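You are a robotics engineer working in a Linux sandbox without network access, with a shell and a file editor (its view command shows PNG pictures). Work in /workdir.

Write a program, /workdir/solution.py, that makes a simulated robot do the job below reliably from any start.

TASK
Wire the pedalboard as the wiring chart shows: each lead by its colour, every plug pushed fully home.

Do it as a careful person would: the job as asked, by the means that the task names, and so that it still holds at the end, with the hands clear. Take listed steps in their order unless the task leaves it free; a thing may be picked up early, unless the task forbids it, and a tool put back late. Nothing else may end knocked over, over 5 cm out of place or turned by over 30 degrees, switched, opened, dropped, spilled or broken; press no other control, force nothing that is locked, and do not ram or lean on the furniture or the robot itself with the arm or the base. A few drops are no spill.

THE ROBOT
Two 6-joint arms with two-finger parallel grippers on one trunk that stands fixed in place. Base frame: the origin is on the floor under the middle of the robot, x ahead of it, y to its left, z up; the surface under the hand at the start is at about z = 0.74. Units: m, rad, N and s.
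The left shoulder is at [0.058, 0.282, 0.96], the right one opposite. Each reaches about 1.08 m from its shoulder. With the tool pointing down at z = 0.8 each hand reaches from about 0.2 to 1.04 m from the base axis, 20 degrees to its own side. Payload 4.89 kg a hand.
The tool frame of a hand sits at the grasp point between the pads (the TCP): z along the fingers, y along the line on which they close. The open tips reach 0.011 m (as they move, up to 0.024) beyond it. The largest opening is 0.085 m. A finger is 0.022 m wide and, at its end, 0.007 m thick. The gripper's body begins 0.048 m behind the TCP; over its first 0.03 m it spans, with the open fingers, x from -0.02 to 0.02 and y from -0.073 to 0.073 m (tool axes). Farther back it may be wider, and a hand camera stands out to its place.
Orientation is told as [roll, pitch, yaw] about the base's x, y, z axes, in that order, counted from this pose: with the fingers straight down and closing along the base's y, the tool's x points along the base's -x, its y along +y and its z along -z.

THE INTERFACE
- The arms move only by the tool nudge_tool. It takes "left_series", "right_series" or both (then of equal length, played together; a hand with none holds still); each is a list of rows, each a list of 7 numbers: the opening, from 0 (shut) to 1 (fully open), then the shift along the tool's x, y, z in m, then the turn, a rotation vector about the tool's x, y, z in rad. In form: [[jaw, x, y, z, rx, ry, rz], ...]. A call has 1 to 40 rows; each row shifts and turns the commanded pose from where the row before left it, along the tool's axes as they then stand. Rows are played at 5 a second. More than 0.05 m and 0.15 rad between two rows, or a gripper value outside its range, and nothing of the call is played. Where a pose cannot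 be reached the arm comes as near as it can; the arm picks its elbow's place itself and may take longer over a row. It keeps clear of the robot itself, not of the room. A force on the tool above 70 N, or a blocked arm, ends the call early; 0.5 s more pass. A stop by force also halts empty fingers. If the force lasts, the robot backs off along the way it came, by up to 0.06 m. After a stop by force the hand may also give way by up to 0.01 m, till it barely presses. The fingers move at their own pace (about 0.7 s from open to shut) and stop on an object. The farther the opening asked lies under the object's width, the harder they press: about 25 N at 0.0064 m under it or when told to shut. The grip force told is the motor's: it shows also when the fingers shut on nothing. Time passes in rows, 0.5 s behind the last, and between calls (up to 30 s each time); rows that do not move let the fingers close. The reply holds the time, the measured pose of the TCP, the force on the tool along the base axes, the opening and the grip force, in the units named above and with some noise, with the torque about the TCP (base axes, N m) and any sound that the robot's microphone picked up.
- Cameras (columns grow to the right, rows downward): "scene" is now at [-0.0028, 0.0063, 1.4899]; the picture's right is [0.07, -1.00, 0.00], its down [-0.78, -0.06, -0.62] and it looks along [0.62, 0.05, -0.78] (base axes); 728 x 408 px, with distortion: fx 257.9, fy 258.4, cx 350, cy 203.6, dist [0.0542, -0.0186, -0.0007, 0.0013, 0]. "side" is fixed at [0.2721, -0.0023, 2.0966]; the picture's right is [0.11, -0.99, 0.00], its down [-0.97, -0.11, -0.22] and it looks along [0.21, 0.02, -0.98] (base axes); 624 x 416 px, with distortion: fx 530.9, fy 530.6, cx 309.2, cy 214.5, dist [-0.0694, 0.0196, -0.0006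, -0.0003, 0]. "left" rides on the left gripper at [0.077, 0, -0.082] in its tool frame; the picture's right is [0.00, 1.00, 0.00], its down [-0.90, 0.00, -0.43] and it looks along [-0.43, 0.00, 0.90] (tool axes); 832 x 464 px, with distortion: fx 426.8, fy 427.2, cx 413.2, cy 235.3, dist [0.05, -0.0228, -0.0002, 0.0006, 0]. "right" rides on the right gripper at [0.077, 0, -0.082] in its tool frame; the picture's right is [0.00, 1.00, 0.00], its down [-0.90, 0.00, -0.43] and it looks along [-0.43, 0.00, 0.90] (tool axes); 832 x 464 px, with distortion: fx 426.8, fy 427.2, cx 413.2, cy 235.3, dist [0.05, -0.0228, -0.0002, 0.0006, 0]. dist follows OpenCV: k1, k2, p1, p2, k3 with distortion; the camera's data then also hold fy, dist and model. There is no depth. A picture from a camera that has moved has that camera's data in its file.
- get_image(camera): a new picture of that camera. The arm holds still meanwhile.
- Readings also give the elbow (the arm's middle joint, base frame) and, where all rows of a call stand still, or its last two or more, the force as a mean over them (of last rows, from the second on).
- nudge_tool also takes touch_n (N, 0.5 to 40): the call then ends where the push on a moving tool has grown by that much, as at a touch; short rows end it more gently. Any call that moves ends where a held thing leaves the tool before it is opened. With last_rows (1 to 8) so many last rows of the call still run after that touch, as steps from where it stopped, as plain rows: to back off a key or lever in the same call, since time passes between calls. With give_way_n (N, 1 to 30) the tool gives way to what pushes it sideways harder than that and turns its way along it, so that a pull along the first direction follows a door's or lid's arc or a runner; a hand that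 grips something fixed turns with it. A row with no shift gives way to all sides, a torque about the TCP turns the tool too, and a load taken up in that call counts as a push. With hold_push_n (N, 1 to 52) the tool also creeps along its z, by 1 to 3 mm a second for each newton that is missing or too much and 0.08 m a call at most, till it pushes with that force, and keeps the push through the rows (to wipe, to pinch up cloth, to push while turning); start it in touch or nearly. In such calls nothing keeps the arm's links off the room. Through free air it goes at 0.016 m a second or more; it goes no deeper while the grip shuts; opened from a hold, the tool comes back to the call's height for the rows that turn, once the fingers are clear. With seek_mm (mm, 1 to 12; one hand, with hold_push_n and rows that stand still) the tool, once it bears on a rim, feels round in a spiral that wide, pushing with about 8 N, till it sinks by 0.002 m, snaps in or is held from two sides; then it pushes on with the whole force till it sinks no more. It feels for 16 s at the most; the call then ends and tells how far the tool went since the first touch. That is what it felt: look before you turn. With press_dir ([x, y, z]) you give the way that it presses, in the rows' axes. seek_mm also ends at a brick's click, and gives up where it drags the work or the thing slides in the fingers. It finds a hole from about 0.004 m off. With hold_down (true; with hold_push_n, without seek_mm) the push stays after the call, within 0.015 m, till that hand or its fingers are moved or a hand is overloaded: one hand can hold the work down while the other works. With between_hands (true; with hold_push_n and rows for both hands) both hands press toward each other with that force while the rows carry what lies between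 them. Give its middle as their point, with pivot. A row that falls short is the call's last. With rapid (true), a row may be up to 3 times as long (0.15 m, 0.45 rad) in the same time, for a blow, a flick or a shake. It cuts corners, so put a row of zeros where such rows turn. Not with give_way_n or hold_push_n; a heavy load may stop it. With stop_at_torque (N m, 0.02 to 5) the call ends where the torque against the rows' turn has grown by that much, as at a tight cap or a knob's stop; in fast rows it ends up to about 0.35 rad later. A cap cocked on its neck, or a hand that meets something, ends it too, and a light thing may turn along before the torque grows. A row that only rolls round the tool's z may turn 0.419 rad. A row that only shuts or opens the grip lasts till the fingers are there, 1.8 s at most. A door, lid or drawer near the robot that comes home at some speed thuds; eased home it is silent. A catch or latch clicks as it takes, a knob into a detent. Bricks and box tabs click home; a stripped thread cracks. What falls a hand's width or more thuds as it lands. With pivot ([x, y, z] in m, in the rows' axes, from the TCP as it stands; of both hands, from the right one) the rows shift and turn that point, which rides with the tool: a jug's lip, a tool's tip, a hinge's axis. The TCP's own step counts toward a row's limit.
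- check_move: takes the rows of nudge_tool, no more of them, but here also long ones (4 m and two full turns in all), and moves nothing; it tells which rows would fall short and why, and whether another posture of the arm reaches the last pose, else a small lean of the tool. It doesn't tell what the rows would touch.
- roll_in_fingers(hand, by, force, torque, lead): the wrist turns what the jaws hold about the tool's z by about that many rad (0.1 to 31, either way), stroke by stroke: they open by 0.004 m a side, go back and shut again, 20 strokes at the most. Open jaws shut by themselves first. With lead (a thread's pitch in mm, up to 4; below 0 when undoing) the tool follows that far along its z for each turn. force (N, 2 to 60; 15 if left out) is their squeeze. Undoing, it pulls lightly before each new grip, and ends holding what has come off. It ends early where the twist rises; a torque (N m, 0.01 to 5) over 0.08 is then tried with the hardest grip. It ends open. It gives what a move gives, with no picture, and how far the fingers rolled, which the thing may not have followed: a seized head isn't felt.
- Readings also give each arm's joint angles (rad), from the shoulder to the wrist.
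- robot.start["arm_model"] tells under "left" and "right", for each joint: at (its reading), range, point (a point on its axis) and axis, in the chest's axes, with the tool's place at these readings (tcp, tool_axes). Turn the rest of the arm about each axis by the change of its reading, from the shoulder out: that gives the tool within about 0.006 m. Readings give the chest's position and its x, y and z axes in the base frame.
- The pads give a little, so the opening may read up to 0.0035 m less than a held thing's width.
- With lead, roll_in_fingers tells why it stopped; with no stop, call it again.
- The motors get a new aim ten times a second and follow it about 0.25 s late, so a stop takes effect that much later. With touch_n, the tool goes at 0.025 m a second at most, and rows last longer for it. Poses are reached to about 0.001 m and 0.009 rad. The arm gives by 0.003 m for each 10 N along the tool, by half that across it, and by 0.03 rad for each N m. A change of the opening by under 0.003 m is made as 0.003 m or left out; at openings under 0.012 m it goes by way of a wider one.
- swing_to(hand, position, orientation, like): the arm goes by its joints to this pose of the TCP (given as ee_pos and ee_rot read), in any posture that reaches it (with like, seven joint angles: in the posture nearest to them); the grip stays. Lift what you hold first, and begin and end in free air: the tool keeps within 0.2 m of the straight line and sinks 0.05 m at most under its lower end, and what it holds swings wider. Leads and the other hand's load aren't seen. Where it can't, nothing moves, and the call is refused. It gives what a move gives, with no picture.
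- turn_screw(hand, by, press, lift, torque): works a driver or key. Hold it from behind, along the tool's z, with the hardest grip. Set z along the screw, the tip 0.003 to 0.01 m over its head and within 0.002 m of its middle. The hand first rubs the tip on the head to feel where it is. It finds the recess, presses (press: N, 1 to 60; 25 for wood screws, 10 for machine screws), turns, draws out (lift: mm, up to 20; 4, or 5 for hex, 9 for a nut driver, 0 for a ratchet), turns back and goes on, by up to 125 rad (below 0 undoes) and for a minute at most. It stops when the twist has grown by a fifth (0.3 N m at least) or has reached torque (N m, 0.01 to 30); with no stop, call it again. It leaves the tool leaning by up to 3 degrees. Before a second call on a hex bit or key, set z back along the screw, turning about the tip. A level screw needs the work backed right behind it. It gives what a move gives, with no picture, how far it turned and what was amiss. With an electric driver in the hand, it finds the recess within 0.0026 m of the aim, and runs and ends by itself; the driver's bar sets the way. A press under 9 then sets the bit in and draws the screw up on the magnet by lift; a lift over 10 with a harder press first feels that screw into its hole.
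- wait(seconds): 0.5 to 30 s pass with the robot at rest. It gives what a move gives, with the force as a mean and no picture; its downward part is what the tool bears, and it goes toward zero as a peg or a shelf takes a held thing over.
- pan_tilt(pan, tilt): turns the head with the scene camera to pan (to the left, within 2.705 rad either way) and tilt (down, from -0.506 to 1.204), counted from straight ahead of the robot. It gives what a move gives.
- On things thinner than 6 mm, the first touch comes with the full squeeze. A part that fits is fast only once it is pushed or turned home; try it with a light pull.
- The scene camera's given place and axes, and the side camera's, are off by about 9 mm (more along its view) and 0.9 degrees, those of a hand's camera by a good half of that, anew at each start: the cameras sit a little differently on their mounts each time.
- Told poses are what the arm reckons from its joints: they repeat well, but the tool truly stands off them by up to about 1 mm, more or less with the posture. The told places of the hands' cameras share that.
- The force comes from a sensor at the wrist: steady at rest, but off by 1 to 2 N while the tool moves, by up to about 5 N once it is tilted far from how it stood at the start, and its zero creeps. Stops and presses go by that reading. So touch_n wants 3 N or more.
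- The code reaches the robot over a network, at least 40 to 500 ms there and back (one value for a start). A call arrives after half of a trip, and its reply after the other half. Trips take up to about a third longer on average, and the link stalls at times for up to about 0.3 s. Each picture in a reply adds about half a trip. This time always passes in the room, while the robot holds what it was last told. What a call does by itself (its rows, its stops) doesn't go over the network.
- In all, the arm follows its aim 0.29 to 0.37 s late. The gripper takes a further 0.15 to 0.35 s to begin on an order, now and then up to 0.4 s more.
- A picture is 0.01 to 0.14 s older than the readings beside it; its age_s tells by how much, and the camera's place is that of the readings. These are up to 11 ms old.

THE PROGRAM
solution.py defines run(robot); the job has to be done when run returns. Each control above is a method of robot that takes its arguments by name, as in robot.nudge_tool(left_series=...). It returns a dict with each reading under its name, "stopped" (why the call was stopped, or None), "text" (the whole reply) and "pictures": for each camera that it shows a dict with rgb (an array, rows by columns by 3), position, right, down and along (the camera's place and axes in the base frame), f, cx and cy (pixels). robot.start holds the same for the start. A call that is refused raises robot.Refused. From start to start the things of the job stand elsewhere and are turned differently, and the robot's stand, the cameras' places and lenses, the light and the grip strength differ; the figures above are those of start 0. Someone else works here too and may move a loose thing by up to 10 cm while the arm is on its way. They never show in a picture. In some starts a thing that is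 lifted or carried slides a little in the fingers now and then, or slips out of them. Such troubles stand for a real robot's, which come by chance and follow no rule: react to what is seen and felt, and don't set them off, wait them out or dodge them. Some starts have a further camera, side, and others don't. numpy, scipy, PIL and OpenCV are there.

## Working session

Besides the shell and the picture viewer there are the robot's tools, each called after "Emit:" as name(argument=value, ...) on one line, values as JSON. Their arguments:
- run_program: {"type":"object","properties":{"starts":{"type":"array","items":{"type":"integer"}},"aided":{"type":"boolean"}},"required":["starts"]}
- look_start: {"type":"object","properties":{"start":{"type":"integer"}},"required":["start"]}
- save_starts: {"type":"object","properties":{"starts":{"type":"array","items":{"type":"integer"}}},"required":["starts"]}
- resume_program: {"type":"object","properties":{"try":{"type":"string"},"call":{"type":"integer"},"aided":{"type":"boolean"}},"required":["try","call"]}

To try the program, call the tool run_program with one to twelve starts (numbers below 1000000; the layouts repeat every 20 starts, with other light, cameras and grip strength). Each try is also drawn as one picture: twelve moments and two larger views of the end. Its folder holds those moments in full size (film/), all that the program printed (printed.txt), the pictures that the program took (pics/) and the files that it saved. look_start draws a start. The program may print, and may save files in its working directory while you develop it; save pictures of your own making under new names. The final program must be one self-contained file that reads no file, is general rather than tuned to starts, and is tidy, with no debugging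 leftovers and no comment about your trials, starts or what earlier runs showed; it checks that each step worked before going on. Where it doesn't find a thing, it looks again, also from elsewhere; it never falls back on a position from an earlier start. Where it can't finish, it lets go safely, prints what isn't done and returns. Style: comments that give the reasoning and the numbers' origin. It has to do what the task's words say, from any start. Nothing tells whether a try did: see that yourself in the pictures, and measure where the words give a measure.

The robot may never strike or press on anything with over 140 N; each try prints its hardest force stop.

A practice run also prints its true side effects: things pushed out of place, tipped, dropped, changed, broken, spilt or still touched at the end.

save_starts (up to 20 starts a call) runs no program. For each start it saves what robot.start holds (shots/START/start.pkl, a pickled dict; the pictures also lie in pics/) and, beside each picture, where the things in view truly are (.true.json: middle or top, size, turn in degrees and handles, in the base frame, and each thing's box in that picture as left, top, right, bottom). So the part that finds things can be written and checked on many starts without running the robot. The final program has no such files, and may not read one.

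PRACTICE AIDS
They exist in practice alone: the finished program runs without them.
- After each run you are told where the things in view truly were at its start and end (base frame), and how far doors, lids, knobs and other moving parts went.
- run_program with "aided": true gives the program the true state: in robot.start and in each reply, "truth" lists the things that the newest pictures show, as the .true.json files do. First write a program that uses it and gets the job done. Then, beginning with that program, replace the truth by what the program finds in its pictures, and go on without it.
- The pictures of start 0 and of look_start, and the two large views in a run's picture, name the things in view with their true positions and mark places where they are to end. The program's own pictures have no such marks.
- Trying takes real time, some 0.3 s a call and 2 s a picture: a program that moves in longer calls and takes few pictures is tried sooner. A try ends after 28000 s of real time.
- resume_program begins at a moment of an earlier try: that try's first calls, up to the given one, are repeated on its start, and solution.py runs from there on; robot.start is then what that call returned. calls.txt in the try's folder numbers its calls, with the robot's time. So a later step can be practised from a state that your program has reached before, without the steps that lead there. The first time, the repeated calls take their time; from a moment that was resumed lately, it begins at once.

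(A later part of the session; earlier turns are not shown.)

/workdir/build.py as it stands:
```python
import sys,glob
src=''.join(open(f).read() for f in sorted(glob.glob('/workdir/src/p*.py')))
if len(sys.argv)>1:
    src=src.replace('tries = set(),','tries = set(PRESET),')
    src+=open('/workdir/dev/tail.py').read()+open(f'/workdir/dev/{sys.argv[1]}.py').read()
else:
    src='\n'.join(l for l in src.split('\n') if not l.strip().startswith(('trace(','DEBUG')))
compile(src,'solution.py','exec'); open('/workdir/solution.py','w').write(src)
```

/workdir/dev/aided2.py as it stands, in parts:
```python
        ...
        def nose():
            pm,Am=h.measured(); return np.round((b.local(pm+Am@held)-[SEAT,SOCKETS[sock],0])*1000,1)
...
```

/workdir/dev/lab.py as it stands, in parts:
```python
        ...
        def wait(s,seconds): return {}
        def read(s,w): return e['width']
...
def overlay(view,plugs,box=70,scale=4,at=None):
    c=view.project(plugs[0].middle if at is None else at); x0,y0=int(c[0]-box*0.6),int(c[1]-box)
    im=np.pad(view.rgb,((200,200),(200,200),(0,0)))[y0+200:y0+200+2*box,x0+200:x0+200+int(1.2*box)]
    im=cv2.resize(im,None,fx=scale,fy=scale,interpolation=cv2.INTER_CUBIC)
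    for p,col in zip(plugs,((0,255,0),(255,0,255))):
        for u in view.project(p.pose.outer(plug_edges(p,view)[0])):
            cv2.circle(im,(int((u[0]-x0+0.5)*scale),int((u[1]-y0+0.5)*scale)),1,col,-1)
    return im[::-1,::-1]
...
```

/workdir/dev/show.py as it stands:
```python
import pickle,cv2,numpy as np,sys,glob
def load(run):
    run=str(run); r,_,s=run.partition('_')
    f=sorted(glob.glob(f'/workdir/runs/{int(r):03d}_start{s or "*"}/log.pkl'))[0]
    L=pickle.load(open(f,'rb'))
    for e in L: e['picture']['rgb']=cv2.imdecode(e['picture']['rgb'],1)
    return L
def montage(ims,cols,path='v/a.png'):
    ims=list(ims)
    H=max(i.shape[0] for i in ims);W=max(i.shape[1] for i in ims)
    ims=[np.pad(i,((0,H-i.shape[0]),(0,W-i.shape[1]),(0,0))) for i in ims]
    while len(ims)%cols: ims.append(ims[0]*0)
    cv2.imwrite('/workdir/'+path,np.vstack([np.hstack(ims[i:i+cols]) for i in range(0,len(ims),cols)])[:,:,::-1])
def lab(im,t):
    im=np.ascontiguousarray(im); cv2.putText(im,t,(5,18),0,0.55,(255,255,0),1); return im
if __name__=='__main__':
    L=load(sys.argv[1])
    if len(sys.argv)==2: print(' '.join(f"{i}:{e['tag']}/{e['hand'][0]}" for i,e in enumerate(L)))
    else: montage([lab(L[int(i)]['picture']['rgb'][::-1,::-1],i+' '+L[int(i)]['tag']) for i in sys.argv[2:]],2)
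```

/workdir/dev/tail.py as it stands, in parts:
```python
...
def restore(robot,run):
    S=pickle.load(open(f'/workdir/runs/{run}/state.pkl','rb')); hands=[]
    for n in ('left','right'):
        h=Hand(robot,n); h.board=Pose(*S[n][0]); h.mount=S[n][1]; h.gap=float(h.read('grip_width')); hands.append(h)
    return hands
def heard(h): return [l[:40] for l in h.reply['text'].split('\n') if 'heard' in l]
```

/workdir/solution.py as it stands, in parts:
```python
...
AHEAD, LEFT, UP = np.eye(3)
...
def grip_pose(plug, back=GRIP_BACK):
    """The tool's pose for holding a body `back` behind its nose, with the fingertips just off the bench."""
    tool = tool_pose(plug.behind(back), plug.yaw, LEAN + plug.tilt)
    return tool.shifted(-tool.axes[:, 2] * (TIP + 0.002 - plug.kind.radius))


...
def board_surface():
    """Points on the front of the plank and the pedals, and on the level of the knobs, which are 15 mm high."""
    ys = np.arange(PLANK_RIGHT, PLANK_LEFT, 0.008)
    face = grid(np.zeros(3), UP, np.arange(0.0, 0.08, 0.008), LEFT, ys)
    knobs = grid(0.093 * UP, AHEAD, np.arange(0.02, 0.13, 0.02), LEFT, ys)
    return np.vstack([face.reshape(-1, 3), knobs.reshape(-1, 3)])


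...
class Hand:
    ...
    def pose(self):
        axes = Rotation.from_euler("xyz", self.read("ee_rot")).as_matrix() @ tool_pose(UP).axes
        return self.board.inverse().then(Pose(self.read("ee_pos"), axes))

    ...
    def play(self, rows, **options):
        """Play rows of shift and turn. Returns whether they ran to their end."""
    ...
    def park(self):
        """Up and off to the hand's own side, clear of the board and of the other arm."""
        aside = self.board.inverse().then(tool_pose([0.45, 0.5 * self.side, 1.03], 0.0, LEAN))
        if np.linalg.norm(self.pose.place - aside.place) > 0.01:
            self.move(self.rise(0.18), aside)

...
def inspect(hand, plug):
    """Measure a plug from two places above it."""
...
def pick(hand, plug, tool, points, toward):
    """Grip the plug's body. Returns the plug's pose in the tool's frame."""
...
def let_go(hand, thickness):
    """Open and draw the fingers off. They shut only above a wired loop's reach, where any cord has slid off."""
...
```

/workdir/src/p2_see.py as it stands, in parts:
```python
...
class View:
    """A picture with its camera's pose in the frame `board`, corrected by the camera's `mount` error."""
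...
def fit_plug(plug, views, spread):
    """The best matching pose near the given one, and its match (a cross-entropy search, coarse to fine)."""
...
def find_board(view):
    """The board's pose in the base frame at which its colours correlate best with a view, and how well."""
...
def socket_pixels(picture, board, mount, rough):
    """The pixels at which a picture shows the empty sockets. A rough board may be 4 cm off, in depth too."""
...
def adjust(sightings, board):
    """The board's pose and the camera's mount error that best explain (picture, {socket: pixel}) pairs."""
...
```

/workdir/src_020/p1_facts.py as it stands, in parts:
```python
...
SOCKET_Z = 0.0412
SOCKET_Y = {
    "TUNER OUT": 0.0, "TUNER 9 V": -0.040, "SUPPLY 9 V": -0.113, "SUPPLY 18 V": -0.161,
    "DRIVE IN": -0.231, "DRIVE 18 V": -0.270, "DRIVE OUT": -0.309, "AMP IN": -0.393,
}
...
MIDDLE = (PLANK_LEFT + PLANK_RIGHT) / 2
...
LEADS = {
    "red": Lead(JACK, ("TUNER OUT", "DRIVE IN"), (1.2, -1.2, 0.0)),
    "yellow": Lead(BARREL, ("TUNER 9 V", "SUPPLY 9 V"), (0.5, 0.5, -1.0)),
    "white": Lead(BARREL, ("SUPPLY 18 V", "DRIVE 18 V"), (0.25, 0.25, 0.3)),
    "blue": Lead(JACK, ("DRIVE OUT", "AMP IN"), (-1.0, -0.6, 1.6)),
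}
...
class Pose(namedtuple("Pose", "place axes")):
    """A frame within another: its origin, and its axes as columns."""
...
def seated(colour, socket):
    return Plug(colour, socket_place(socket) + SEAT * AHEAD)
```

View /workdir/v/a.png

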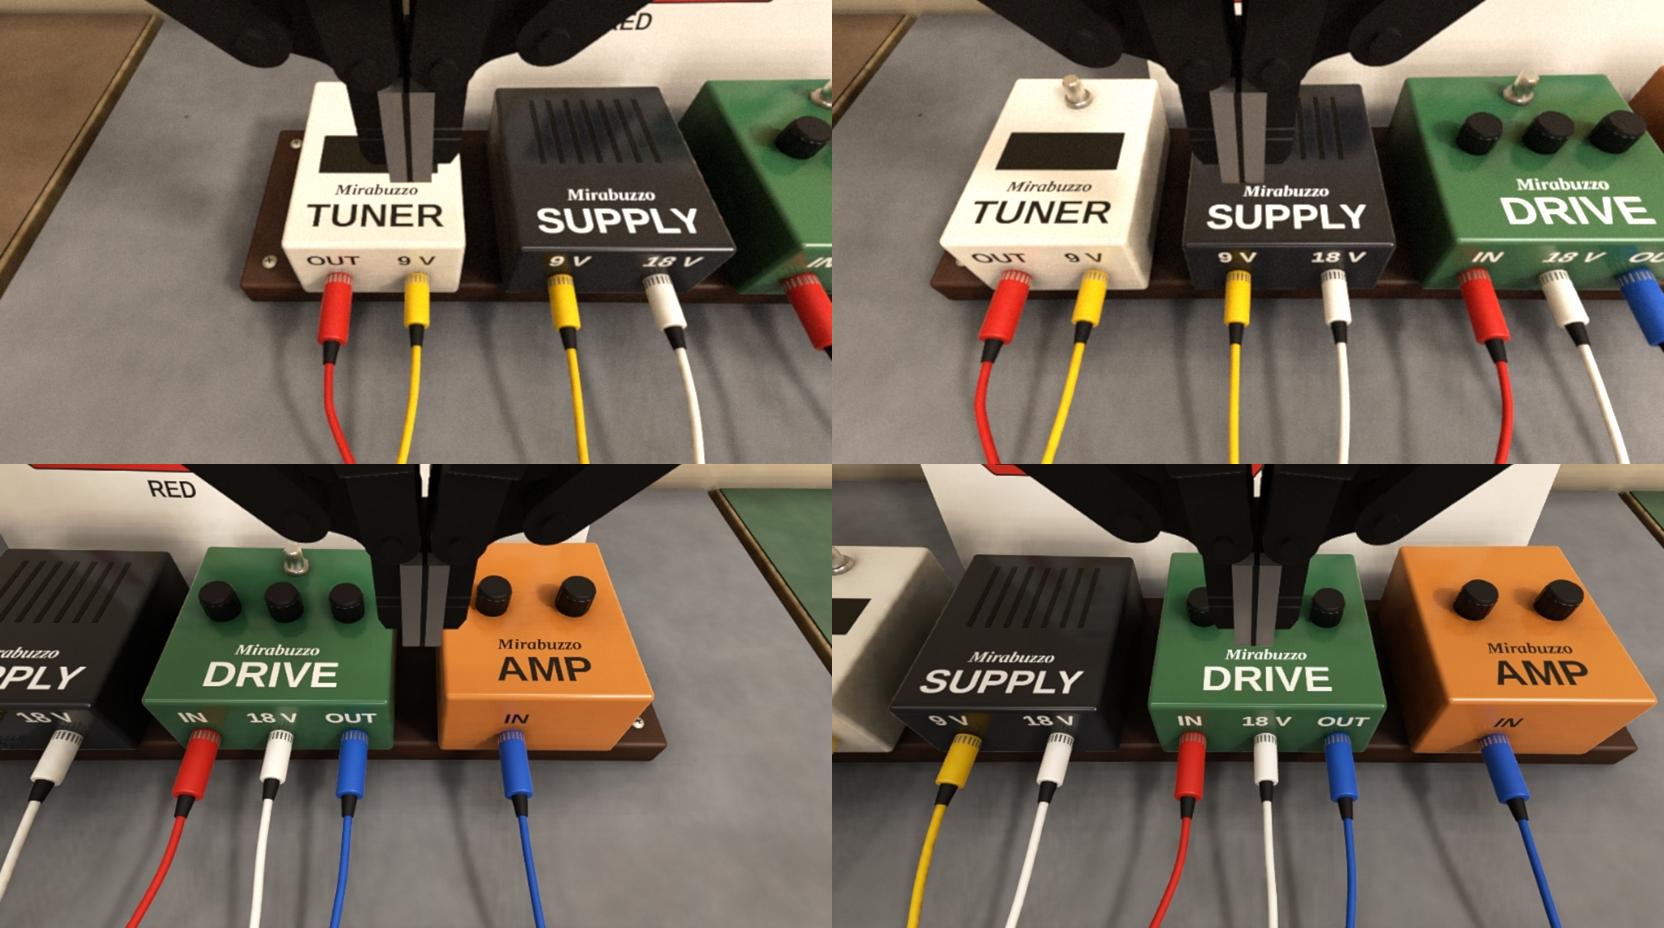

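Emit:
run_program(starts=[112,113,114,115,116,117,118,119,7348,51232,90866,444458], aided=false)

```text
start 112: the program ran to its end; ended at 705 s after 456 calls; force stops 0; side effects: none; picture: runs/023_start112/film.png
truly, at the start (base frame, m): yellow lead middle [0.607, 0.113, 0.743]; yellow plug middle [0.723, 0.153, 0.746], turned -100.0 degrees; yellow plug middle [0.702, 0.036, 0.746], turned -101.0 degrees; red lead middle [0.663, 0.054, 0.743]; red plug middle [0.784, 0.103, 0.747], turned -95.0 degrees; red plug middle [0.773, -0.017, 0.747], turned -95.0 degrees; white lead middle [0.681, -0.15, 0.744]; white plug middle [0.765, -0.06, 0.746], turned -72.0 degrees; white plug middle [0.801, -0.176, 0.746], turned -73.0 degrees; blue lead middle [0.631, -0.248, 0.743]; blue plug middle [0.762, -0.251, 0.747], turned -120.0 degrees; blue plug middle [0.705, -0.358, 0.747], turned -120.0 degrees
truly, at the end (base frame, m): yellow lead middle [0.765, 0.092, 0.761]; yellow plug middle [0.87, 0.13, 0.781], turned -90.0 degrees; yellow plug middle [0.87, 0.057, 0.782], turned -90.0 degrees; red lead middle [0.776, 0.055, 0.759]; red plug middle [0.876, 0.17, 0.781], turned -90.0 degrees; red plug middle [0.876, -0.061, 0.781], turned -90.0 degrees; white lead middle [0.767, -0.062, 0.763]; white plug middle [0.87, 0.009, 0.781], turned -90.0 degrees; white plug middle [0.87, -0.1, 0.781], turned -90.0 degrees; blue lead middle [0.762, -0.173, 0.761]; blue plug middle [0.876, -0.139, 0.781], turned -90.0 degrees; blue plug middle [0.876, -0.223, 0.781], turned -90.0 degrees
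All eight plugs are home.

start 113: the program ran to its end; ended at 680 s after 440 calls; force stops 0; side effects: none; picture: runs/023_start113/film.png
truly, at the start (base frame, m): yellow lead middle [0.607, 0.247, 0.744]; yellow plug middle [0.726, 0.268, 0.746], turned -109.0 degrees; yellow plug middle [0.692, 0.159, 0.746], turned -109.0 degrees; red lead middle [0.649, 0.202, 0.743]; red plug middle [0.777, 0.184, 0.747], turned -127.0 degrees; red plug middle [0.711, 0.084, 0.747], turned -125.0 degrees; white lead middle [0.64, -0.014, 0.743]; white plug middle [0.756, 0.023, 0.746], turned -102.0 degrees; white plug middle [0.731, -0.095, 0.746], turned -102.0 degrees; blue lead middle [0.64, -0.218, 0.743]; blue plug middle [0.768, -0.188, 0.747], turned -104.0 degrees; blue plug middle [0.738, -0.305, 0.747], turned -104.0 degrees
truly, at the end (base frame, m): yellow lead middle [0.715, 0.188, 0.76]; yellow plug middle [0.82, 0.23, 0.781], turned -90.0 degrees; yellow plug middle [0.82, 0.157, 0.781], turned -90.0 degrees; red lead middle [0.724, 0.155, 0.766]; red plug middle [0.826, 0.27, 0.781], turned -90.0 degrees; red plug middle [0.826, 0.039, 0.781], turned -90.0 degrees; white lead middle [0.715, 0.056, 0.762]; white plug middle [0.82, 0.109, 0.781], turned -90.0 degrees; white plug middle [0.82, 0.0, 0.781], turned -90.0 degrees; blue lead middle [0.711, -0.08, 0.761]; blue plug middle [0.826, -0.039, 0.781], turned -90.0 degrees; blue plug middle [0.826, -0.123, 0.781], turned -90.0 degrees; flannel middle [0.768, -0.652, 0.764], its own corners [[0.807, -0.652, 0.741], [0.762, -0.742, 0.741], [0.738, -0.685, 0.741], [0.756, -0.507, 0.741]], 23% lying open
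All eight plugs are home.

start 114: the program ran to its end; ended at 671 s after 429 calls; force stops 0; side effects: none; picture: runs/023_start114/film.png
truly, at the start (base frame, m): yellow lead middle [0.598, 0.342, 0.743]; yellow plug middle [0.72, 0.35, 0.746], turned -116.0 degrees; yellow plug middle [0.668, 0.242, 0.746], turned -116.0 degrees; red lead middle [0.525, 0.101, 0.744]; red plug middle [0.634, 0.172, 0.747], turned -83.0 degrees; red plug middle [0.649, 0.055, 0.747], turned -87.0 degrees; white lead middle [0.554, 0.036, 0.743]; white plug middle [0.654, 0.107, 0.746], turned -84.0 degrees; white plug middle [0.667, -0.012, 0.746], turned -84.0 degrees; blue lead middle [0.479, -0.234, 0.742]; blue plug middle [0.602, -0.189, 0.747], turned -97.0 degrees; blue plug middle [0.587, -0.307, 0.747], turned -97.0 degrees
truly, at the end (base frame, m): yellow lead middle [0.615, 0.141, 0.761]; yellow plug middle [0.72, 0.18, 0.781], turned -90.0 degrees; yellow plug middle [0.72, 0.107, 0.781], turned -90.0 degrees; red lead middle [0.625, 0.105, 0.763]; red plug middle [0.726, 0.22, 0.781], turned -90.0 degrees; red plug middle [0.726, -0.011, 0.781], turned -90.0 degrees; white lead middle [0.615, 0.003, 0.761]; white plug middle [0.72, 0.059, 0.781], turned -90.0 degrees; white plug middle [0.72, -0.05, 0.781], turned -90.0 degrees; blue lead middle [0.611, -0.131, 0.761]; blue plug middle [0.726, -0.089, 0.781], turned -90.0 degrees; blue plug middle [0.726, -0.173, 0.781], turned -90.0 degrees; flannel middle [0.668, -0.702, 0.764], its own corners [[0.707, -0.702, 0.741], [0.662, -0.792, 0.741], [0.638, -0.735, 0.741], [0.656, -0.557, 0.741]], 23% lying open
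All eight plugs are home.

start 115: the program ran to its end; ended at 743 s after 431 calls; force stops 0; side effects: none; picture: runs/023_start115/film.png
truly, at the start (base frame, m): yellow lead middle [0.493, 0.154, 0.744]; yellow plug middle [0.612, 0.18, 0.746], turned -107.0 degrees; yellow plug middle [0.578, 0.065, 0.746], turned -109.0 degrees; red lead middle [0.562, 0.065, 0.743]; red plug middle [0.683, 0.114, 0.747], turned -95.0 degrees; red plug middle [0.673, -0.005, 0.747], turned -95.0 degrees; white lead middle [0.488, -0.04, 0.743]; white plug middle [0.596, 0.021, 0.746], turned -89.0 degrees; white plug middle [0.593, -0.102, 0.746], turned -91.0 degrees; blue lead middle [0.556, -0.223, 0.743]; blue plug middle [0.67, -0.157, 0.747], turned -87.0 degrees; blue plug middle [0.676, -0.276, 0.747], turned -87.0 degrees; wiring chart middle [0.951, -0.008, 0.885], turned -90.0 degrees
truly, at the end (base frame, m): yellow lead middle [0.615, 0.092, 0.762]; yellow plug middle [0.72, 0.13, 0.781], turned -90.0 degrees; yellow plug middle [0.72, 0.057, 0.781], turned -90.0 degrees; red lead middle [0.626, 0.054, 0.76]; red plug middle [0.726, 0.17, 0.781], turned -90.0 degrees; red plug middle [0.726, -0.061, 0.781], turned -90.0 degrees; white lead middle [0.615, -0.044, 0.761]; white plug middle [0.72, 0.009, 0.781], turned -90.0 degrees; white plug middle [0.72, -0.1, 0.781], turned -90.0 degrees; blue lead middle [0.611, -0.181, 0.761]; blue plug middle [0.726, -0.139, 0.781], turned -90.0 degrees; blue plug middle [0.726, -0.223, 0.781], turned -90.0 degrees; flannel middle [0.668, -0.752, 0.764], its own corners [[0.707, -0.752, 0.741], [0.662, -0.842, 0.741], [0.638, -0.785, 0.741], [0.656, -0.607, 0.741]], 23% lying open
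All eight plugs are home.

start 116: the program ran to its end; ended at 774 s after 425 calls; force stops 0; side effects: none; picture: runs/023_start116/film.png
truly, at the start (base frame, m): yellow lead middle [0.693, 0.316, 0.743]; yellow plug middle [0.816, 0.311, 0.746], turned -122.0 degrees; yellow plug middle [0.752, 0.209, 0.746], turned -122.0 degrees; red lead middle [0.629, 0.044, 0.743]; red plug middle [0.733, 0.124, 0.747], turned -80.0 degrees; red plug middle [0.754, 0.006, 0.747], turned -80.0 degrees; white lead middle [0.652, -0.174, 0.744]; white plug middle [0.706, -0.074, 0.746], turned -52.0 degrees; white plug middle [0.78, -0.169, 0.746], turned -52.0 degrees; blue lead middle [0.58, -0.125, 0.742]; blue plug middle [0.708, -0.149, 0.747], turned -128.0 degrees; blue plug middle [0.635, -0.244, 0.747], turned -128.0 degrees
truly, at the end (base frame, m): yellow lead middle [0.715, 0.091, 0.761]; yellow plug middle [0.82, 0.13, 0.781], turned -90.0 degrees; yellow plug middle [0.82, 0.057, 0.781], turned -90.0 degrees; red lead middle [0.726, 0.055, 0.76]; red plug middle [0.826, 0.17, 0.781], turned -90.0 degrees; red plug middle [0.826, -0.061, 0.781], turned -90.0 degrees; white lead middle [0.718, -0.029, 0.762]; white plug middle [0.82, 0.009, 0.781], turned -90.0 degrees; white plug middle [0.82, -0.1, 0.781], turned -90.0 degrees; blue lead middle [0.711, -0.18, 0.761]; blue plug middle [0.826, -0.139, 0.781], turned -90.0 degrees; blue plug middle [0.826, -0.223, 0.781], turned -90.0 degrees
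All eight plugs are home.

start 117: the program ran to its end; ended at 816 s after 435 calls; force stops 0; side effects: none; picture: runs/023_start117/film.png
truly, at the start (base frame, m): yellow lead middle [0.599, 0.266, 0.743]; yellow plug middle [0.68, 0.358, 0.746], turned -71.0 degrees; yellow plug middle [0.719, 0.244, 0.746], turned -71.0 degrees; red lead middle [0.604, 0.116, 0.743]; red plug middle [0.719, 0.178, 0.747], turned -89.0 degrees; red plug middle [0.721, 0.058, 0.747], turned -89.0 degrees; white lead middle [0.57, 0.052, 0.744]; white plug middle [0.664, 0.13, 0.746], turned -79.0 degrees; white plug middle [0.686, 0.013, 0.746], turned -80.0 degrees; blue lead middle [0.558, -0.152, 0.743]; blue plug middle [0.657, -0.066, 0.747], turned -76.0 degrees; blue plug middle [0.686, -0.182, 0.747], turned -76.0 degrees
truly, at the end (base frame, m): yellow lead middle [0.665, 0.193, 0.762]; yellow plug middle [0.77, 0.23, 0.781], turned -90.0 degrees; yellow plug middle [0.77, 0.157, 0.781], turned -90.0 degrees; red lead middle [0.675, 0.155, 0.764]; red plug middle [0.776, 0.27, 0.781], turned -90.0 degrees; red plug middle [0.776, 0.039, 0.781], turned -90.0 degrees; white lead middle [0.665, 0.056, 0.761]; white plug middle [0.77, 0.109, 0.781], turned -90.0 degrees; white plug middle [0.77, 0.0, 0.781], turned -91.0 degrees; blue lead middle [0.661, -0.08, 0.76]; blue plug middle [0.776, -0.039, 0.781], turned -90.0 degrees; blue plug middle [0.776, -0.123, 0.781], turned -90.0 degrees; flannel middle [0.718, -0.652, 0.764], its own corners [[0.757, -0.652, 0.741], [0.712, -0.742, 0.741], [0.688, -0.685, 0.741], [0.706, -0.507, 0.741]], 23% lying open
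All eight plugs are home.

start 118: the program ran to its end; ended at 781 s after 428 calls; force stops 0; side effects: none; picture: runs/023_start118/film.png
truly, at the start (base frame, m): yellow lead middle [0.523, 0.235, 0.743]; yellow plug middle [0.633, 0.29, 0.746], turned -93.0 degrees; yellow plug middle [0.627, 0.17, 0.746], turned -93.0 degrees; red lead middle [0.485, 0.061, 0.744]; red plug middle [0.613, 0.088, 0.747], turned -105.0 degrees; red plug middle [0.582, -0.028, 0.747], turned -107.0 degrees; white lead middle [0.558, 0.002, 0.743]; white plug middle [0.674, 0.041, 0.746], turned -100.0 degrees; white plug middle [0.652, -0.077, 0.746], turned -101.0 degrees; blue lead middle [0.571, -0.261, 0.743]; blue plug middle [0.651, -0.157, 0.747], turned -65.0 degrees; blue plug middle [0.702, -0.265, 0.747], turned -65.0 degrees
truly, at the end (base frame, m): yellow lead middle [0.615, 0.192, 0.76]; yellow plug middle [0.72, 0.23, 0.781], turned -90.0 degrees; yellow plug middle [0.72, 0.157, 0.781], turned -90.0 degrees; red lead middle [0.626, 0.15, 0.767]; red plug middle [0.726, 0.27, 0.781], turned -90.0 degrees; red plug middle [0.726, 0.039, 0.781], turned -90.0 degrees; white lead middle [0.615, 0.053, 0.76]; white plug middle [0.72, 0.109, 0.781], turned -89.0 degrees; white plug middle [0.72, 0.0, 0.781], turned -90.0 degrees; blue lead middle [0.611, -0.08, 0.761]; blue plug middle [0.726, -0.039, 0.781], turned -90.0 degrees; blue plug middle [0.726, -0.123, 0.781], turned -90.0 degrees; flannel middle [0.668, -0.652, 0.764], its own corners [[0.707, -0.652, 0.741], [0.662, -0.742, 0.741], [0.638, -0.685, 0.741], [0.656, -0.507, 0.741]], 23% lying open
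All eight plugs are home.

start 119: the program ran to its end; ended at 877 s after 429 calls; force stops 0; side effects: none; picture: runs/023_start119/film.png
truly, at the start (base frame, m): yellow lead middle [0.479, 0.259, 0.743]; yellow plug middle [0.571, 0.34, 0.746], turned -78.0 degrees; yellow plug middle [0.596, 0.222, 0.746], turned -78.0 degrees; red lead middle [0.48, 0.098, 0.743]; red plug middle [0.608, 0.135, 0.747], turned -101.0 degrees; red plug middle [0.579, 0.018, 0.747], turned -98.0 degrees; white lead middle [0.444, -0.002, 0.744]; white plug middle [0.547, 0.066, 0.746], turned -86.0 degrees; white plug middle [0.555, -0.054, 0.746], turned -86.0 degrees; blue lead middle [0.513, -0.238, 0.743]; blue plug middle [0.629, -0.178, 0.747], turned -90.0 degrees; blue plug middle [0.629, -0.298, 0.747], turned -90.0 degrees; wiring chart middle [0.904, -0.028, 0.885], turned -91.0 degrees
truly, at the end (base frame, m): yellow lead middle [0.565, 0.141, 0.761]; yellow plug middle [0.67, 0.18, 0.781], turned -90.0 degrees; yellow plug middle [0.67, 0.107, 0.781], turned -90.0 degrees; red lead middle [0.576, 0.103, 0.759]; red plug middle [0.676, 0.22, 0.781], turned -90.0 degrees; red plug middle [0.676, -0.011, 0.781], turned -90.0 degrees; white lead middle [0.565, 0.006, 0.761]; white plug middle [0.67, 0.059, 0.781], turned -90.0 degrees; white plug middle [0.67, -0.05, 0.781], turned -90.0 degrees; blue lead middle [0.561, -0.131, 0.761]; blue plug middle [0.676, -0.089, 0.781], turned -90.0 degrees; blue plug middle [0.676, -0.173, 0.781], turned -90.0 degrees; flannel middle [0.618, -0.702, 0.764], its own corners [[0.657, -0.701, 0.741], [0.612, -0.791, 0.741], [0.588, -0.734, 0.741], [0.606, -0.557, 0.741]], 23% lying open
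All eight plugs are home.

start 7348: the program ran to its end; ended at 839 s after 457 calls; force stops 0; side effects: none; picture: runs/023_start7348/film.png
truly, at the start (base frame, m): yellow lead middle [0.639, 0.133, 0.743]; yellow plug middle [0.694, 0.242, 0.746], turned -56.0 degrees; yellow plug middle [0.761, 0.142, 0.746], turned -56.0 degrees; red lead middle [0.642, -0.152, 0.743]; red plug middle [0.743, -0.067, 0.747], turned -78.0 degrees; red plug middle [0.769, -0.185, 0.747], turned -78.0 degrees; white lead middle [0.68, -0.205, 0.744]; white plug middle [0.776, -0.129, 0.746], turned -81.0 degrees; white plug middle [0.795, -0.248, 0.746], turned -82.0 degrees; blue lead middle [0.553, -0.266, 0.74]; blue plug middle [0.652, -0.181, 0.747], turned -77.0 degrees; blue plug middle [0.68, -0.296, 0.747], turned -76.0 degrees
truly, at the end (base frame, m): yellow lead middle [0.715, 0.045, 0.76]; yellow plug middle [0.82, 0.08, 0.781], turned -90.0 degrees; yellow plug middle [0.82, 0.007, 0.781], turned -90.0 degrees; red lead middle [0.724, 0.001, 0.765]; red plug middle [0.826, 0.12, 0.781], turned -89.0 degrees; red plug middle [0.826, -0.111, 0.781], turned -90.0 degrees; white lead middle [0.715, -0.097, 0.761]; white plug middle [0.82, -0.041, 0.781], turned -90.0 degrees; white plug middle [0.82, -0.15, 0.781], turned -90.0 degrees; blue lead middle [0.711, -0.233, 0.76]; blue plug middle [0.826, -0.189, 0.781], turned -90.0 degrees; blue plug middle [0.826, -0.273, 0.781], turned -90.0 degrees
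All eight plugs are home.

start 51232: the program ran to its end; ended at 828 s after 502 calls; force stops 0; side effects: none; picture: runs/023_start51232/film.png
truly, at the start (base frame, m): yellow lead middle [0.607, 0.113, 0.743]; yellow plug middle [0.723, 0.153, 0.746], turned -100.0 degrees; yellow plug middle [0.702, 0.036, 0.746], turned -101.0 degrees; red lead middle [0.663, 0.054, 0.743]; red plug middle [0.784, 0.103, 0.747], turned -95.0 degrees; red plug middle [0.773, -0.016, 0.747], turned -95.0 degrees; white lead middle [0.681, -0.149, 0.744]; white plug middle [0.765, -0.06, 0.746], turned -72.0 degrees; white plug middle [0.801, -0.175, 0.746], turned -73.0 degrees; blue lead middle [0.631, -0.248, 0.743]; blue plug middle [0.762, -0.251, 0.747], turned -120.0 degrees; blue plug middle [0.705, -0.357, 0.747], turned -120.0 degrees
truly, at the end (base frame, m): yellow lead middle [0.765, 0.096, 0.761]; yellow plug middle [0.87, 0.13, 0.781], turned -90.0 degrees; yellow plug middle [0.87, 0.057, 0.781], turned -90.0 degrees; red lead middle [0.776, 0.055, 0.76]; red plug middle [0.876, 0.17, 0.781], turned -90.0 degrees; red plug middle [0.876, -0.061, 0.781], turned -90.0 degrees; white lead middle [0.768, -0.062, 0.762]; white plug middle [0.87, 0.009, 0.781], turned -90.0 degrees; white plug middle [0.869, -0.1, 0.78], turned -88.0 degrees; blue lead middle [0.761, -0.174, 0.76]; blue plug middle [0.876, -0.139, 0.781], turned -90.0 degrees; blue plug middle [0.876, -0.223, 0.781], turned -90.0 degrees
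All eight plugs are home.

start 90866: the program ran to its end; ended at 728 s after 465 calls; force stops 0; side effects: none; picture: runs/023_start90866/film.png
truly, at the start (base frame, m): yellow lead middle [0.618, 0.361, 0.743]; yellow plug middle [0.726, 0.419, 0.746], turned -91.0 degrees; yellow plug middle [0.724, 0.299, 0.746], turned -91.0 degrees; red lead middle [0.541, -0.027, 0.744]; red plug middle [0.625, 0.072, 0.747], turned -67.0 degrees; red plug middle [0.672, -0.036, 0.747], turned -69.0 degrees; white lead middle [0.618, -0.021, 0.743]; white plug middle [0.731, 0.026, 0.746], turned -96.0 degrees; white plug middle [0.717, -0.091, 0.746], turned -95.0 degrees; blue lead middle [0.638, -0.285, 0.743]; blue plug middle [0.722, -0.184, 0.747], turned -67.0 degrees; blue plug middle [0.768, -0.295, 0.747], turned -67.0 degrees; flannel middle [0.718, -0.652, 0.764], its own corners [[0.757, -0.652, 0.741], [0.712, -0.742, 0.741], [0.688, -0.685, 0.741], [0.706, -0.507, 0.741]], 23% lying open
truly, at the end (base frame, m): yellow lead middle [0.665, 0.195, 0.76]; yellow plug middle [0.77, 0.23, 0.781], turned -90.0 degrees; yellow plug middle [0.77, 0.157, 0.781], turned -90.0 degrees; red lead middle [0.674, 0.154, 0.767]; red plug middle [0.776, 0.27, 0.781], turned -90.0 degrees; red plug middle [0.776, 0.039, 0.781], turned -90.0 degrees; white lead middle [0.665, 0.055, 0.76]; white plug middle [0.77, 0.109, 0.781], turned -90.0 degrees; white plug middle [0.77, 0.0, 0.781], turned -90.0 degrees; blue lead middle [0.661, -0.081, 0.761]; blue plug middle [0.776, -0.039, 0.781], turned -90.0 degrees; blue plug middle [0.776, -0.123, 0.781], turned -90.0 degrees; flannel middle [0.718, -0.652, 0.764], its own corners [[0.757,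 -0.652, 0.741], [0.712, -0.742, 0.741], [0.688, -0.685, 0.741], [0.706, -0.507, 0.741]], 23% lying open
All eight plugs are home.

start 444458: the program ran to its end; ended at 659 s after 434 calls; force stops 0; side effects: none; picture: runs/023_start444458/film.png
truly, at the start (base frame, m): yellow lead middle [0.523, 0.235, 0.743]; yellow plug middle [0.633, 0.29, 0.746], turned -93.0 degrees; yellow plug middle [0.627, 0.17, 0.746], turned -93.0 degrees; red lead middle [0.485, 0.061, 0.744]; red plug middle [0.613, 0.088, 0.747], turned -105.0 degrees; red plug middle [0.582, -0.028, 0.747], turned -107.0 degrees; white lead middle [0.558, 0.002, 0.743]; white plug middle [0.674, 0.041, 0.746], turned -100.0 degrees; white plug middle [0.652, -0.077, 0.746], turned -101.0 degrees; blue lead middle [0.571, -0.261, 0.743]; blue plug middle [0.651, -0.157, 0.747], turned -65.0 degrees; blue plug middle [0.702, -0.265, 0.747], turned -65.0 degrees
truly, at the end (base frame, m): yellow lead middle [0.615, 0.191, 0.761]; yellow plug middle [0.72, 0.23, 0.782], turned -90.0 degrees; yellow plug middle [0.72, 0.157, 0.781], turned -90.0 degrees; red lead middle [0.627, 0.15, 0.768]; red plug middle [0.726, 0.27, 0.781], turned -90.0 degrees; red plug middle [0.726, 0.039, 0.781], turned -90.0 degrees; white lead middle [0.615, 0.053, 0.76]; white plug middle [0.72, 0.109, 0.781], turned -90.0 degrees; white plug middle [0.72, 0.0, 0.781], turned -90.0 degrees; blue lead middle [0.611, -0.081, 0.761]; blue plug middle [0.726, -0.039, 0.781], turned -90.0 degrees; blue plug middle [0.726, -0.123, 0.781], turned -90.0 degrees; flannel middle [0.668, -0.652, 0.764], its own corners [[0.707, -0.652, 0.741], [0.662, -0.742, 0.741], [0.638, -0.685, 0.741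], [0.656, -0.507, 0.741]], 23% lying open
All eight plugs are home.
```

```bash
cd /workdir; head -c 600 runs/023_start51232/calls.txt; echo; tail -75 runs/023_start51232/calls.txt | cut -c1-170 | awk 'NR%1==0' | head -5; grep -c -i "snap" runs/023_start51232/calls.txt runs/020_start28/calls.txt; ls runs/023_start51232/pics | sed 's/\..*//' | uniq | tr '\n' ' '; cat runs/023_start51232/pics/$(ls runs/023_start51232/pics | grep json | tail -1)
```

```text
1 2.8 s nudge_tool
2 5.2 s nudge_tool
3 5.4 s get_image
4 10.7 s nudge_tool
5 11.9 s wait
6 12.0 s get_image
7 17.0 s nudge_tool
8 18.1 s wait
9 18.3 s get_image
10 21.2 s nudge_tool
11 22.4 s wait
12 22.6 s get_image
13 25.0 s nudge_tool
14 26.2 s wait
15 26.4 s get_image
16 28.0 s nudge_tool
17 29.2 s wait
18 29.4 s get_image
19 34.1 s nudge_tool
20 37.7 s nudge_tool
21 38.9 s wait
22 39.1 s get_image
23 44.0 s nudge_tool
24 45.1 s wait
25 45.3 s get_image
26 48.1 s nudge_tool
27 49.3 s wait
28 49.5 s get_image
29 51.7 s nudge_tool
30 52.9 s wait
31 53.1 s get_image
32 54.8 s nudge_tool
33 5
428 710.4 s wait
429 710.6 s get_image
430 712.8 s nudge_tool
431 714.0 s wait
432 714.1 s get_image
runs/023_start51232/calls.txt:0
runs/020_start28/calls.txt:0
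000_left 000_right 000_scene 000_side 004_scene 008_left 012_left 016_left 019_left 023_left 028_right 033_right 036_right 040_right 043_right 049_left 053_right 056_left 060_right 063_left 067_right 072_left 076_left 089_left 108_left 112_right 115_left 119_right 122_left 125_right 131_right 134_right 145_right 162_right 165_left 169_right 172_left 175_right 179_left 183_left 186_left 197_left 210_left 213_right 216_left 219_right 223_left 226_right 230_right 234_right 244_right 260_right 263_left 266_right 269_left 272_right 276_left 280_left 283_left 294_left 311_left 314_right 318_left 321_right 324_left 327_right 331_right 335_right 345_right 357_right 360_left 364_right 367_left 370_right 373_left 377_left 380_left 391_left 400_left 406_left 411_left 420_left 429_left 445_left 448_right 451_left 455_right 458_left 461_right 477_right 480_left 483_right 486_left 489_right 492_left 496_right 500_right 509_right 525_right 528_left 531_right 534_left 537_right 540_left 544_left 547_left 552_right 555_right {"position": [0.7745, -0.0917, 0.981], "right": [-0.0037, 1.0, 0.0016], "down": [0.8276, 0.0022, 0.5614], "along": [0.5614, 0.0034, -0.8275], "f": 426.8, "cx": 413.2, "cy": 235.3, "fy": 427.2, "dist": [0.05, -0.0228, -0.0002, 0.0006, 0], "model": "radial", "age_s": 0.042}
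```

```bash
cd /workdir; cat >> dev/lab.py <<'E'

def saved(run):
    """Pictures and calibration of an unaided try, from its pics folder."""
    import json,pickle,os
    P=[]
    for f in sorted(glob.glob(f'/workdir/runs/{run}/pics/*.png'),key=lambda f:int(os.path.basename(f).split('_')[0])):
        n,c=os.path.basename(f)[:-4].split('_'); p=json.load(open(f[:-4]+'.json')); p['rgb']=cv2.imread(f)[:,:,::-1].copy()
        if int(n): P.append((int(n),c,p))
    board,_=find_board(View(P[0][2])); S={}
    for name,pics in (('left',P[1:6]),('right',P[6:11])):
        mount=np.zeros(6); sights=[]
        for n,c,p in pics:
            found=socket_pixels(p,board,mount,rough=not sights); sights.append((p,found))
            board,mount,err=adjust(sights,board)
        S[name]=(tuple(board),mount)
    pickle.dump(S,open(f'/workdir/runs/{run}/state.pkl','wb'))
    return {n:View(p,Pose(*S[c][0]),S[c][1]) for n,c,p in P[1:]}
def checks(V,quiet=False):
    ns=sorted(V)[-4:]; out={}
    for pair in (ns[:2],ns[2:]):
        views=[V[n] for n in pair]
        for s in (list(SOCKET_Y)[:4] if views[0].camera.place[1]>MIDDLE else list(SOCKET_Y)[4:]):
            c=[c for c,l in LEADS.items() if s in l.sockets][0]
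            p,m=fit_plug(seated(c,s),views,(0.002,0.002,0.002,0.03,0.03)); ray=p.nose-views[0].camera.place
            out[s]=(1000*(p.nose[0]+(SOCKET_Z-p.nose[2])*ray[0]/ray[2]),np.degrees(p.yaw),np.degrees(p.tilt),m)
    return out
E
cat > /tmp/a.py <<'E'
exec(open('/workdir/dev/lab.py').read())
V=saved('023_start51232')
for s,v in checks(V).items(): print(s,np.round(v,2).tolist())
W=saved('022_start108')
for s,v in checks(W).items(): print(s,np.round(v,2).tolist())
ims=[overlay(V[n],[seated('white','DRIVE 18 V')],box=50,scale=5) for n in (552,555)]
ims+=[overlay(V[n],[seated('white','SUPPLY 18 V')],box=50,scale=5) for n in (547,)]
ims+=[overlay(W[n],[seated('yellow','SUPPLY 9 V')],box=50,scale=5) for n in (505,508)]
ims+=[cv2.resize(V[n].rgb[::-1,::-1][60:360,326:506],(300,500)) for n in (391,400,411,420,429)]
montage(ims,5)
E
python3 /tmp/a.py
```

```text
TUNER OUT [0.81, 0.72, -0.17, 0.89]
TUNER 9 V [0.68, -0.39, -1.05, 0.89]
SUPPLY 9 V [0.88, -0.5, 2.09, 0.88]
SUPPLY 18 V [0.87, 0.25, -0.43, 0.82]
DRIVE IN [0.52, -0.08, 0.74, 0.92]
DRIVE 18 V [-0.16, 1.15, 2.63, 0.91]
DRIVE OUT [0.26, -0.06, 1.14, 0.93]
AMP IN [0.53, 0.19, 1.35, 0.95]
TUNER OUT [1.01, 0.66, -0.68, 0.89]
TUNER 9 V [1.01, -0.04, -0.72, 0.88]
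SUPPLY 9 V [0.81, -1.93, 2.99, 0.87]
SUPPLY 18 V [1.08, -0.36, 0.19, 0.8]
DRIVE IN [0.69, -0.17, 0.35, 0.92]
DRIVE 18 V [0.52, 0.07, -0.62, 0.88]
DRIVE OUT [0.63, 0.18, 1.37, 0.92]
AMP IN [0.88, 0.16, 1.07, 0.94]
```

View /workdir/v/a.png

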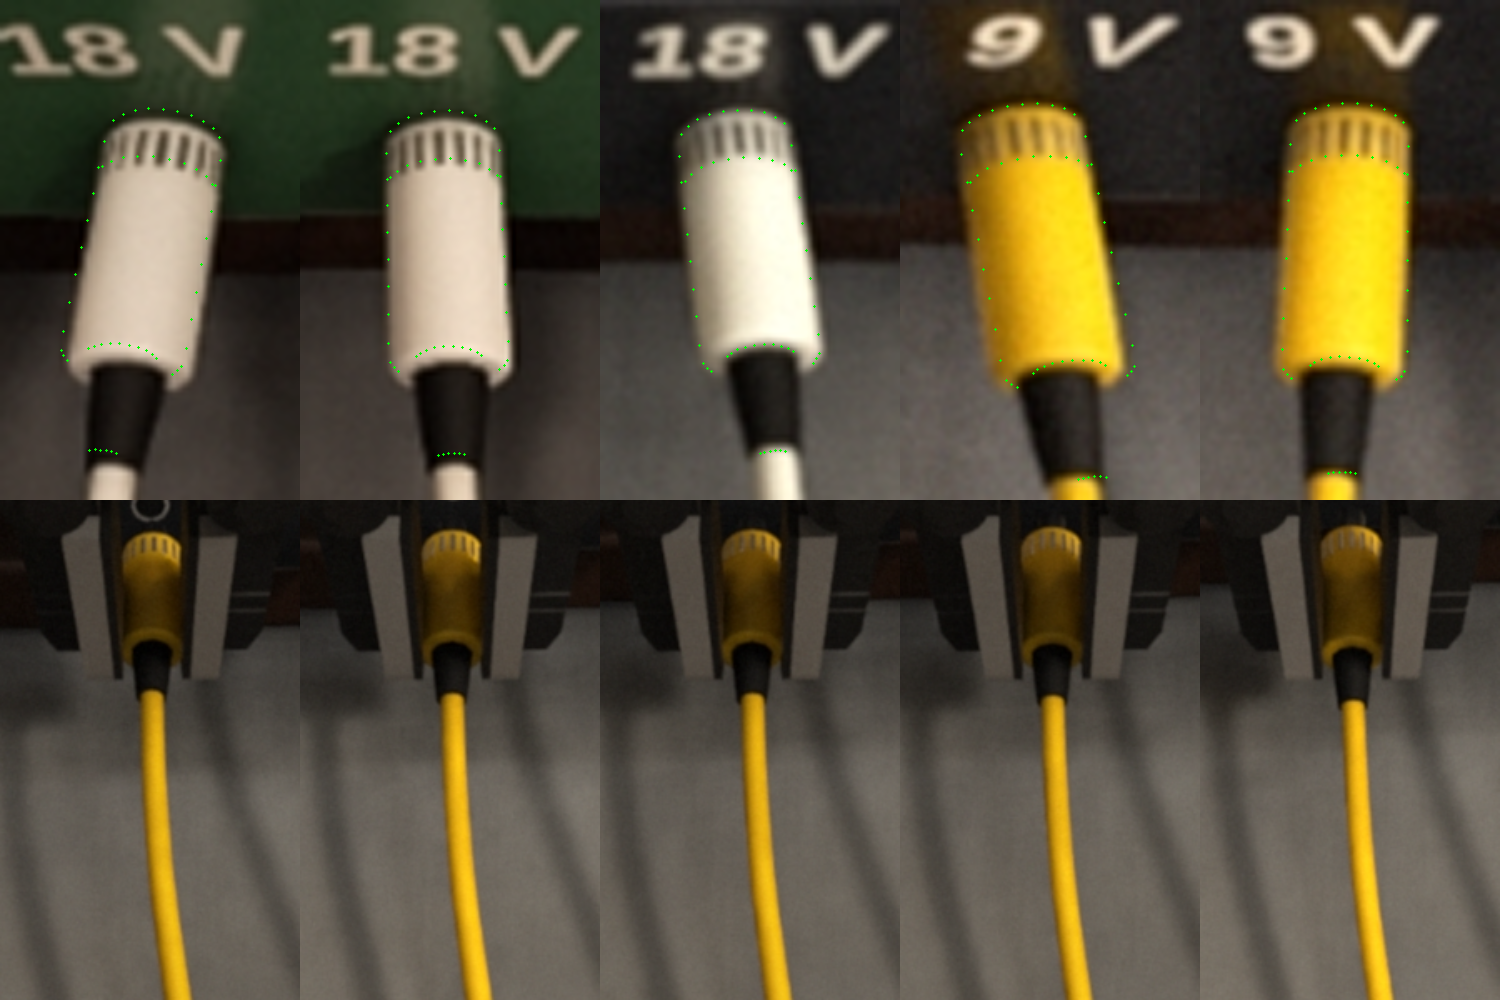

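```bash
cd /workdir; cp solution.py final_023.py; cat > dev/x4.py <<'E'
MODE=-1
def run(robot):
    hands=restore(robot,'023_start51232')
    for h,c,s in ((hands[1],'white','DRIVE 18 V'),(hands[0],'white','SUPPLY 18 V')):
        plug=inspect(h,seated(c,s))
        pick(h,plug,grip_pose(plug,0.018),board_surface(),AHEAD)
        x0=h.pose.place[0]; h.reply=robot.wait(seconds=0.5); f0=h.push; out=[]
        for i in range(9):
            h.play([np.r_[h.pose.axes.T@(MODE*0.0008*AHEAD),0,0,0]]); t=heard(h)
            h.reply=robot.wait(seconds=0.5)
            out.append('%.1f:%.1fN%s'%((h.pose.place[0]-x0)*1000,h.push-f0,t+heard(h) or ''))
        print(s,' '.join(out))
        let_go(h,0.012); h.park()
E
python3 build.py x4
```

```text
(no output)
```

Emit:
resume_program(try="023_start51232", call=502)

```text
start 51232: the program ran to its end; ended at 929 s after 70 calls; force stops 0; side effects: none; picture: runs/024_start51232/film.png
truly, at the start (base frame, m): yellow lead middle [0.607, 0.113, 0.743]; yellow plug middle [0.723, 0.153, 0.746], turned -100.0 degrees; yellow plug middle [0.702, 0.036, 0.746], turned -101.0 degrees; red lead middle [0.663, 0.054, 0.743]; red plug middle [0.784, 0.103, 0.747], turned -95.0 degrees; red plug middle [0.773, -0.016, 0.747], turned -95.0 degrees; white lead middle [0.681, -0.149, 0.744]; white plug middle [0.765, -0.06, 0.746], turned -72.0 degrees; white plug middle [0.801, -0.175, 0.746], turned -73.0 degrees; blue lead middle [0.631, -0.248, 0.743]; blue plug middle [0.762, -0.251, 0.747], turned -120.0 degrees; blue plug middle [0.705, -0.357, 0.747], turned -120.0 degrees
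truly, at the end (base frame, m): yellow lead middle [0.765, 0.096, 0.761]; yellow plug middle [0.87, 0.13, 0.781], turned -90.0 degrees; yellow plug middle [0.87, 0.057, 0.781], turned -90.0 degrees; red lead middle [0.776, 0.054, 0.759]; red plug middle [0.876, 0.17, 0.781], turned -90.0 degrees; red plug middle [0.876, -0.061, 0.781], turned -90.0 degrees; white lead middle [0.754, -0.065, 0.75]; white plug middle [0.859, 0.011, 0.746], turned -82.0 degrees; white plug middle [0.857, -0.1, 0.746], turned -72.0 degrees; blue lead middle [0.761, -0.175, 0.759]; blue plug middle [0.876, -0.139, 0.781], turned -90.0 degrees; blue plug middle [0.876, -0.223, 0.781], turned -90.0 degrees
 inspect r@836 w[  -0.3 -270.    41.2] y1.2 t2.1 0.8945
  entry [-0.  0.  0.] 8.11
 pick r@847 [ 0.6  0.1 -1. ] 0.012 38.7
DRIVE 18 V -0.1:-4.0N -0.1:-4.0N -0.2:-7.4N -0.3:-10.7N -1.3:-10.5N -2.2:-10.7N -2.2:-10.6N -3.0:-10.5N -6.3:-4.0N
 inspect l@886 w[   0.6 -161.    41.9] y0.2 t-0.3 0.8423
  entry [-0. -0.  0.] 7.048
 pick l@897 [-0.4 -0.7 -1.4] 0.012 38.7
SUPPLY 18 V 0.0:-0.2N 0.0:-3.7N -0.1:-7.3N -0.5:-9.5N -0.7:-9.4N -1.9:-9.6N -2.0:-9.1N -3.2:-9.1N -6.7:-2.9N
```

```bash
cd /workdir; sed -i 's/^MODE=-1/MODE=1/; s/range(9)/range(8)/' dev/x4.py; sed -i 's/        let_go(h,0.012); h.park()/        h.shift(-max(0.0,h.push-f0-2)\/STIFFNESS*AHEAD,step=0.002); let_go(h,0.012); inspect(h,plug); h.park()/' dev/x4.py; python3 build.py x4
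```

```text
(no output)
```

Emit:
resume_program(try="023_start51232", call=502)

```text
start 51232: the program ran to its end; ended at 941 s after 80 calls; force stops 0; side effects: none; picture: runs/025_start51232/film.png
truly, at the start (base frame, m): yellow lead middle [0.607, 0.113, 0.743]; yellow plug middle [0.723, 0.153, 0.746], turned -100.0 degrees; yellow plug middle [0.702, 0.036, 0.746], turned -101.0 degrees; red lead middle [0.663, 0.054, 0.743]; red plug middle [0.784, 0.103, 0.747], turned -95.0 degrees; red plug middle [0.773, -0.016, 0.747], turned -95.0 degrees; white lead middle [0.681, -0.149, 0.744]; white plug middle [0.765, -0.06, 0.746], turned -72.0 degrees; white plug middle [0.801, -0.175, 0.746], turned -73.0 degrees; blue lead middle [0.631, -0.248, 0.743]; blue plug middle [0.762, -0.251, 0.747], turned -120.0 degrees; blue plug middle [0.705, -0.357, 0.747], turned -120.0 degrees
truly, at the end (base frame, m): yellow lead middle [0.765, 0.096, 0.761]; yellow plug middle [0.87, 0.13, 0.781], turned -90.0 degrees; yellow plug middle [0.87, 0.057, 0.781], turned -90.0 degrees; red lead middle [0.776, 0.055, 0.76]; red plug middle [0.876, 0.17, 0.781], turned -90.0 degrees; red plug middle [0.876, -0.061, 0.781], turned -90.0 degrees; white lead middle [0.768, -0.061, 0.762]; white plug middle [0.87, 0.009, 0.781], turned -90.0 degrees; white plug middle [0.87, -0.1, 0.78], turned -88.0 degrees; blue lead middle [0.761, -0.174, 0.76]; blue plug middle [0.876, -0.139, 0.781], turned -90.0 degrees; blue plug middle [0.876, -0.223, 0.781], turned -90.0 degrees
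 inspect r@836 w[  -0.3 -270.1   41.6] y0.8 t2.7 0.885
  entry [-0. -0.  0.] 8.186
 pick r@847 [ 0.1  0.1 -0.9] 0.012 39.3
DRIVE 18 V 0.1:3.2N 0.1:6.6N 0.3:10.2N 0.3:10.0N 0.4:14.3N 0.5:17.0N 0.5:16.9N 0.6:20.8N
 inspect r@880 w[  -0.1 -270.2   41.3] y1.1 t2.2 0.8787
 inspect l@893 w[   0.8 -161.    41.3] y0.2 t-0.0 0.8491
  entry [-0. -0.  0.] 7.005
 pick l@904 [ 0.1 -0.7 -1. ] 0.012 38.8
SUPPLY 18 V 0.0:-0.1N 0.1:3.2N 0.2:5.9N 0.2:9.0N 0.3:9.0N 0.3:13.3N 0.4:16.6N 0.6:19.6N
 inspect l@936 w[   0.9 -161.    41.1] y-0.2 t0.8 0.8375
```

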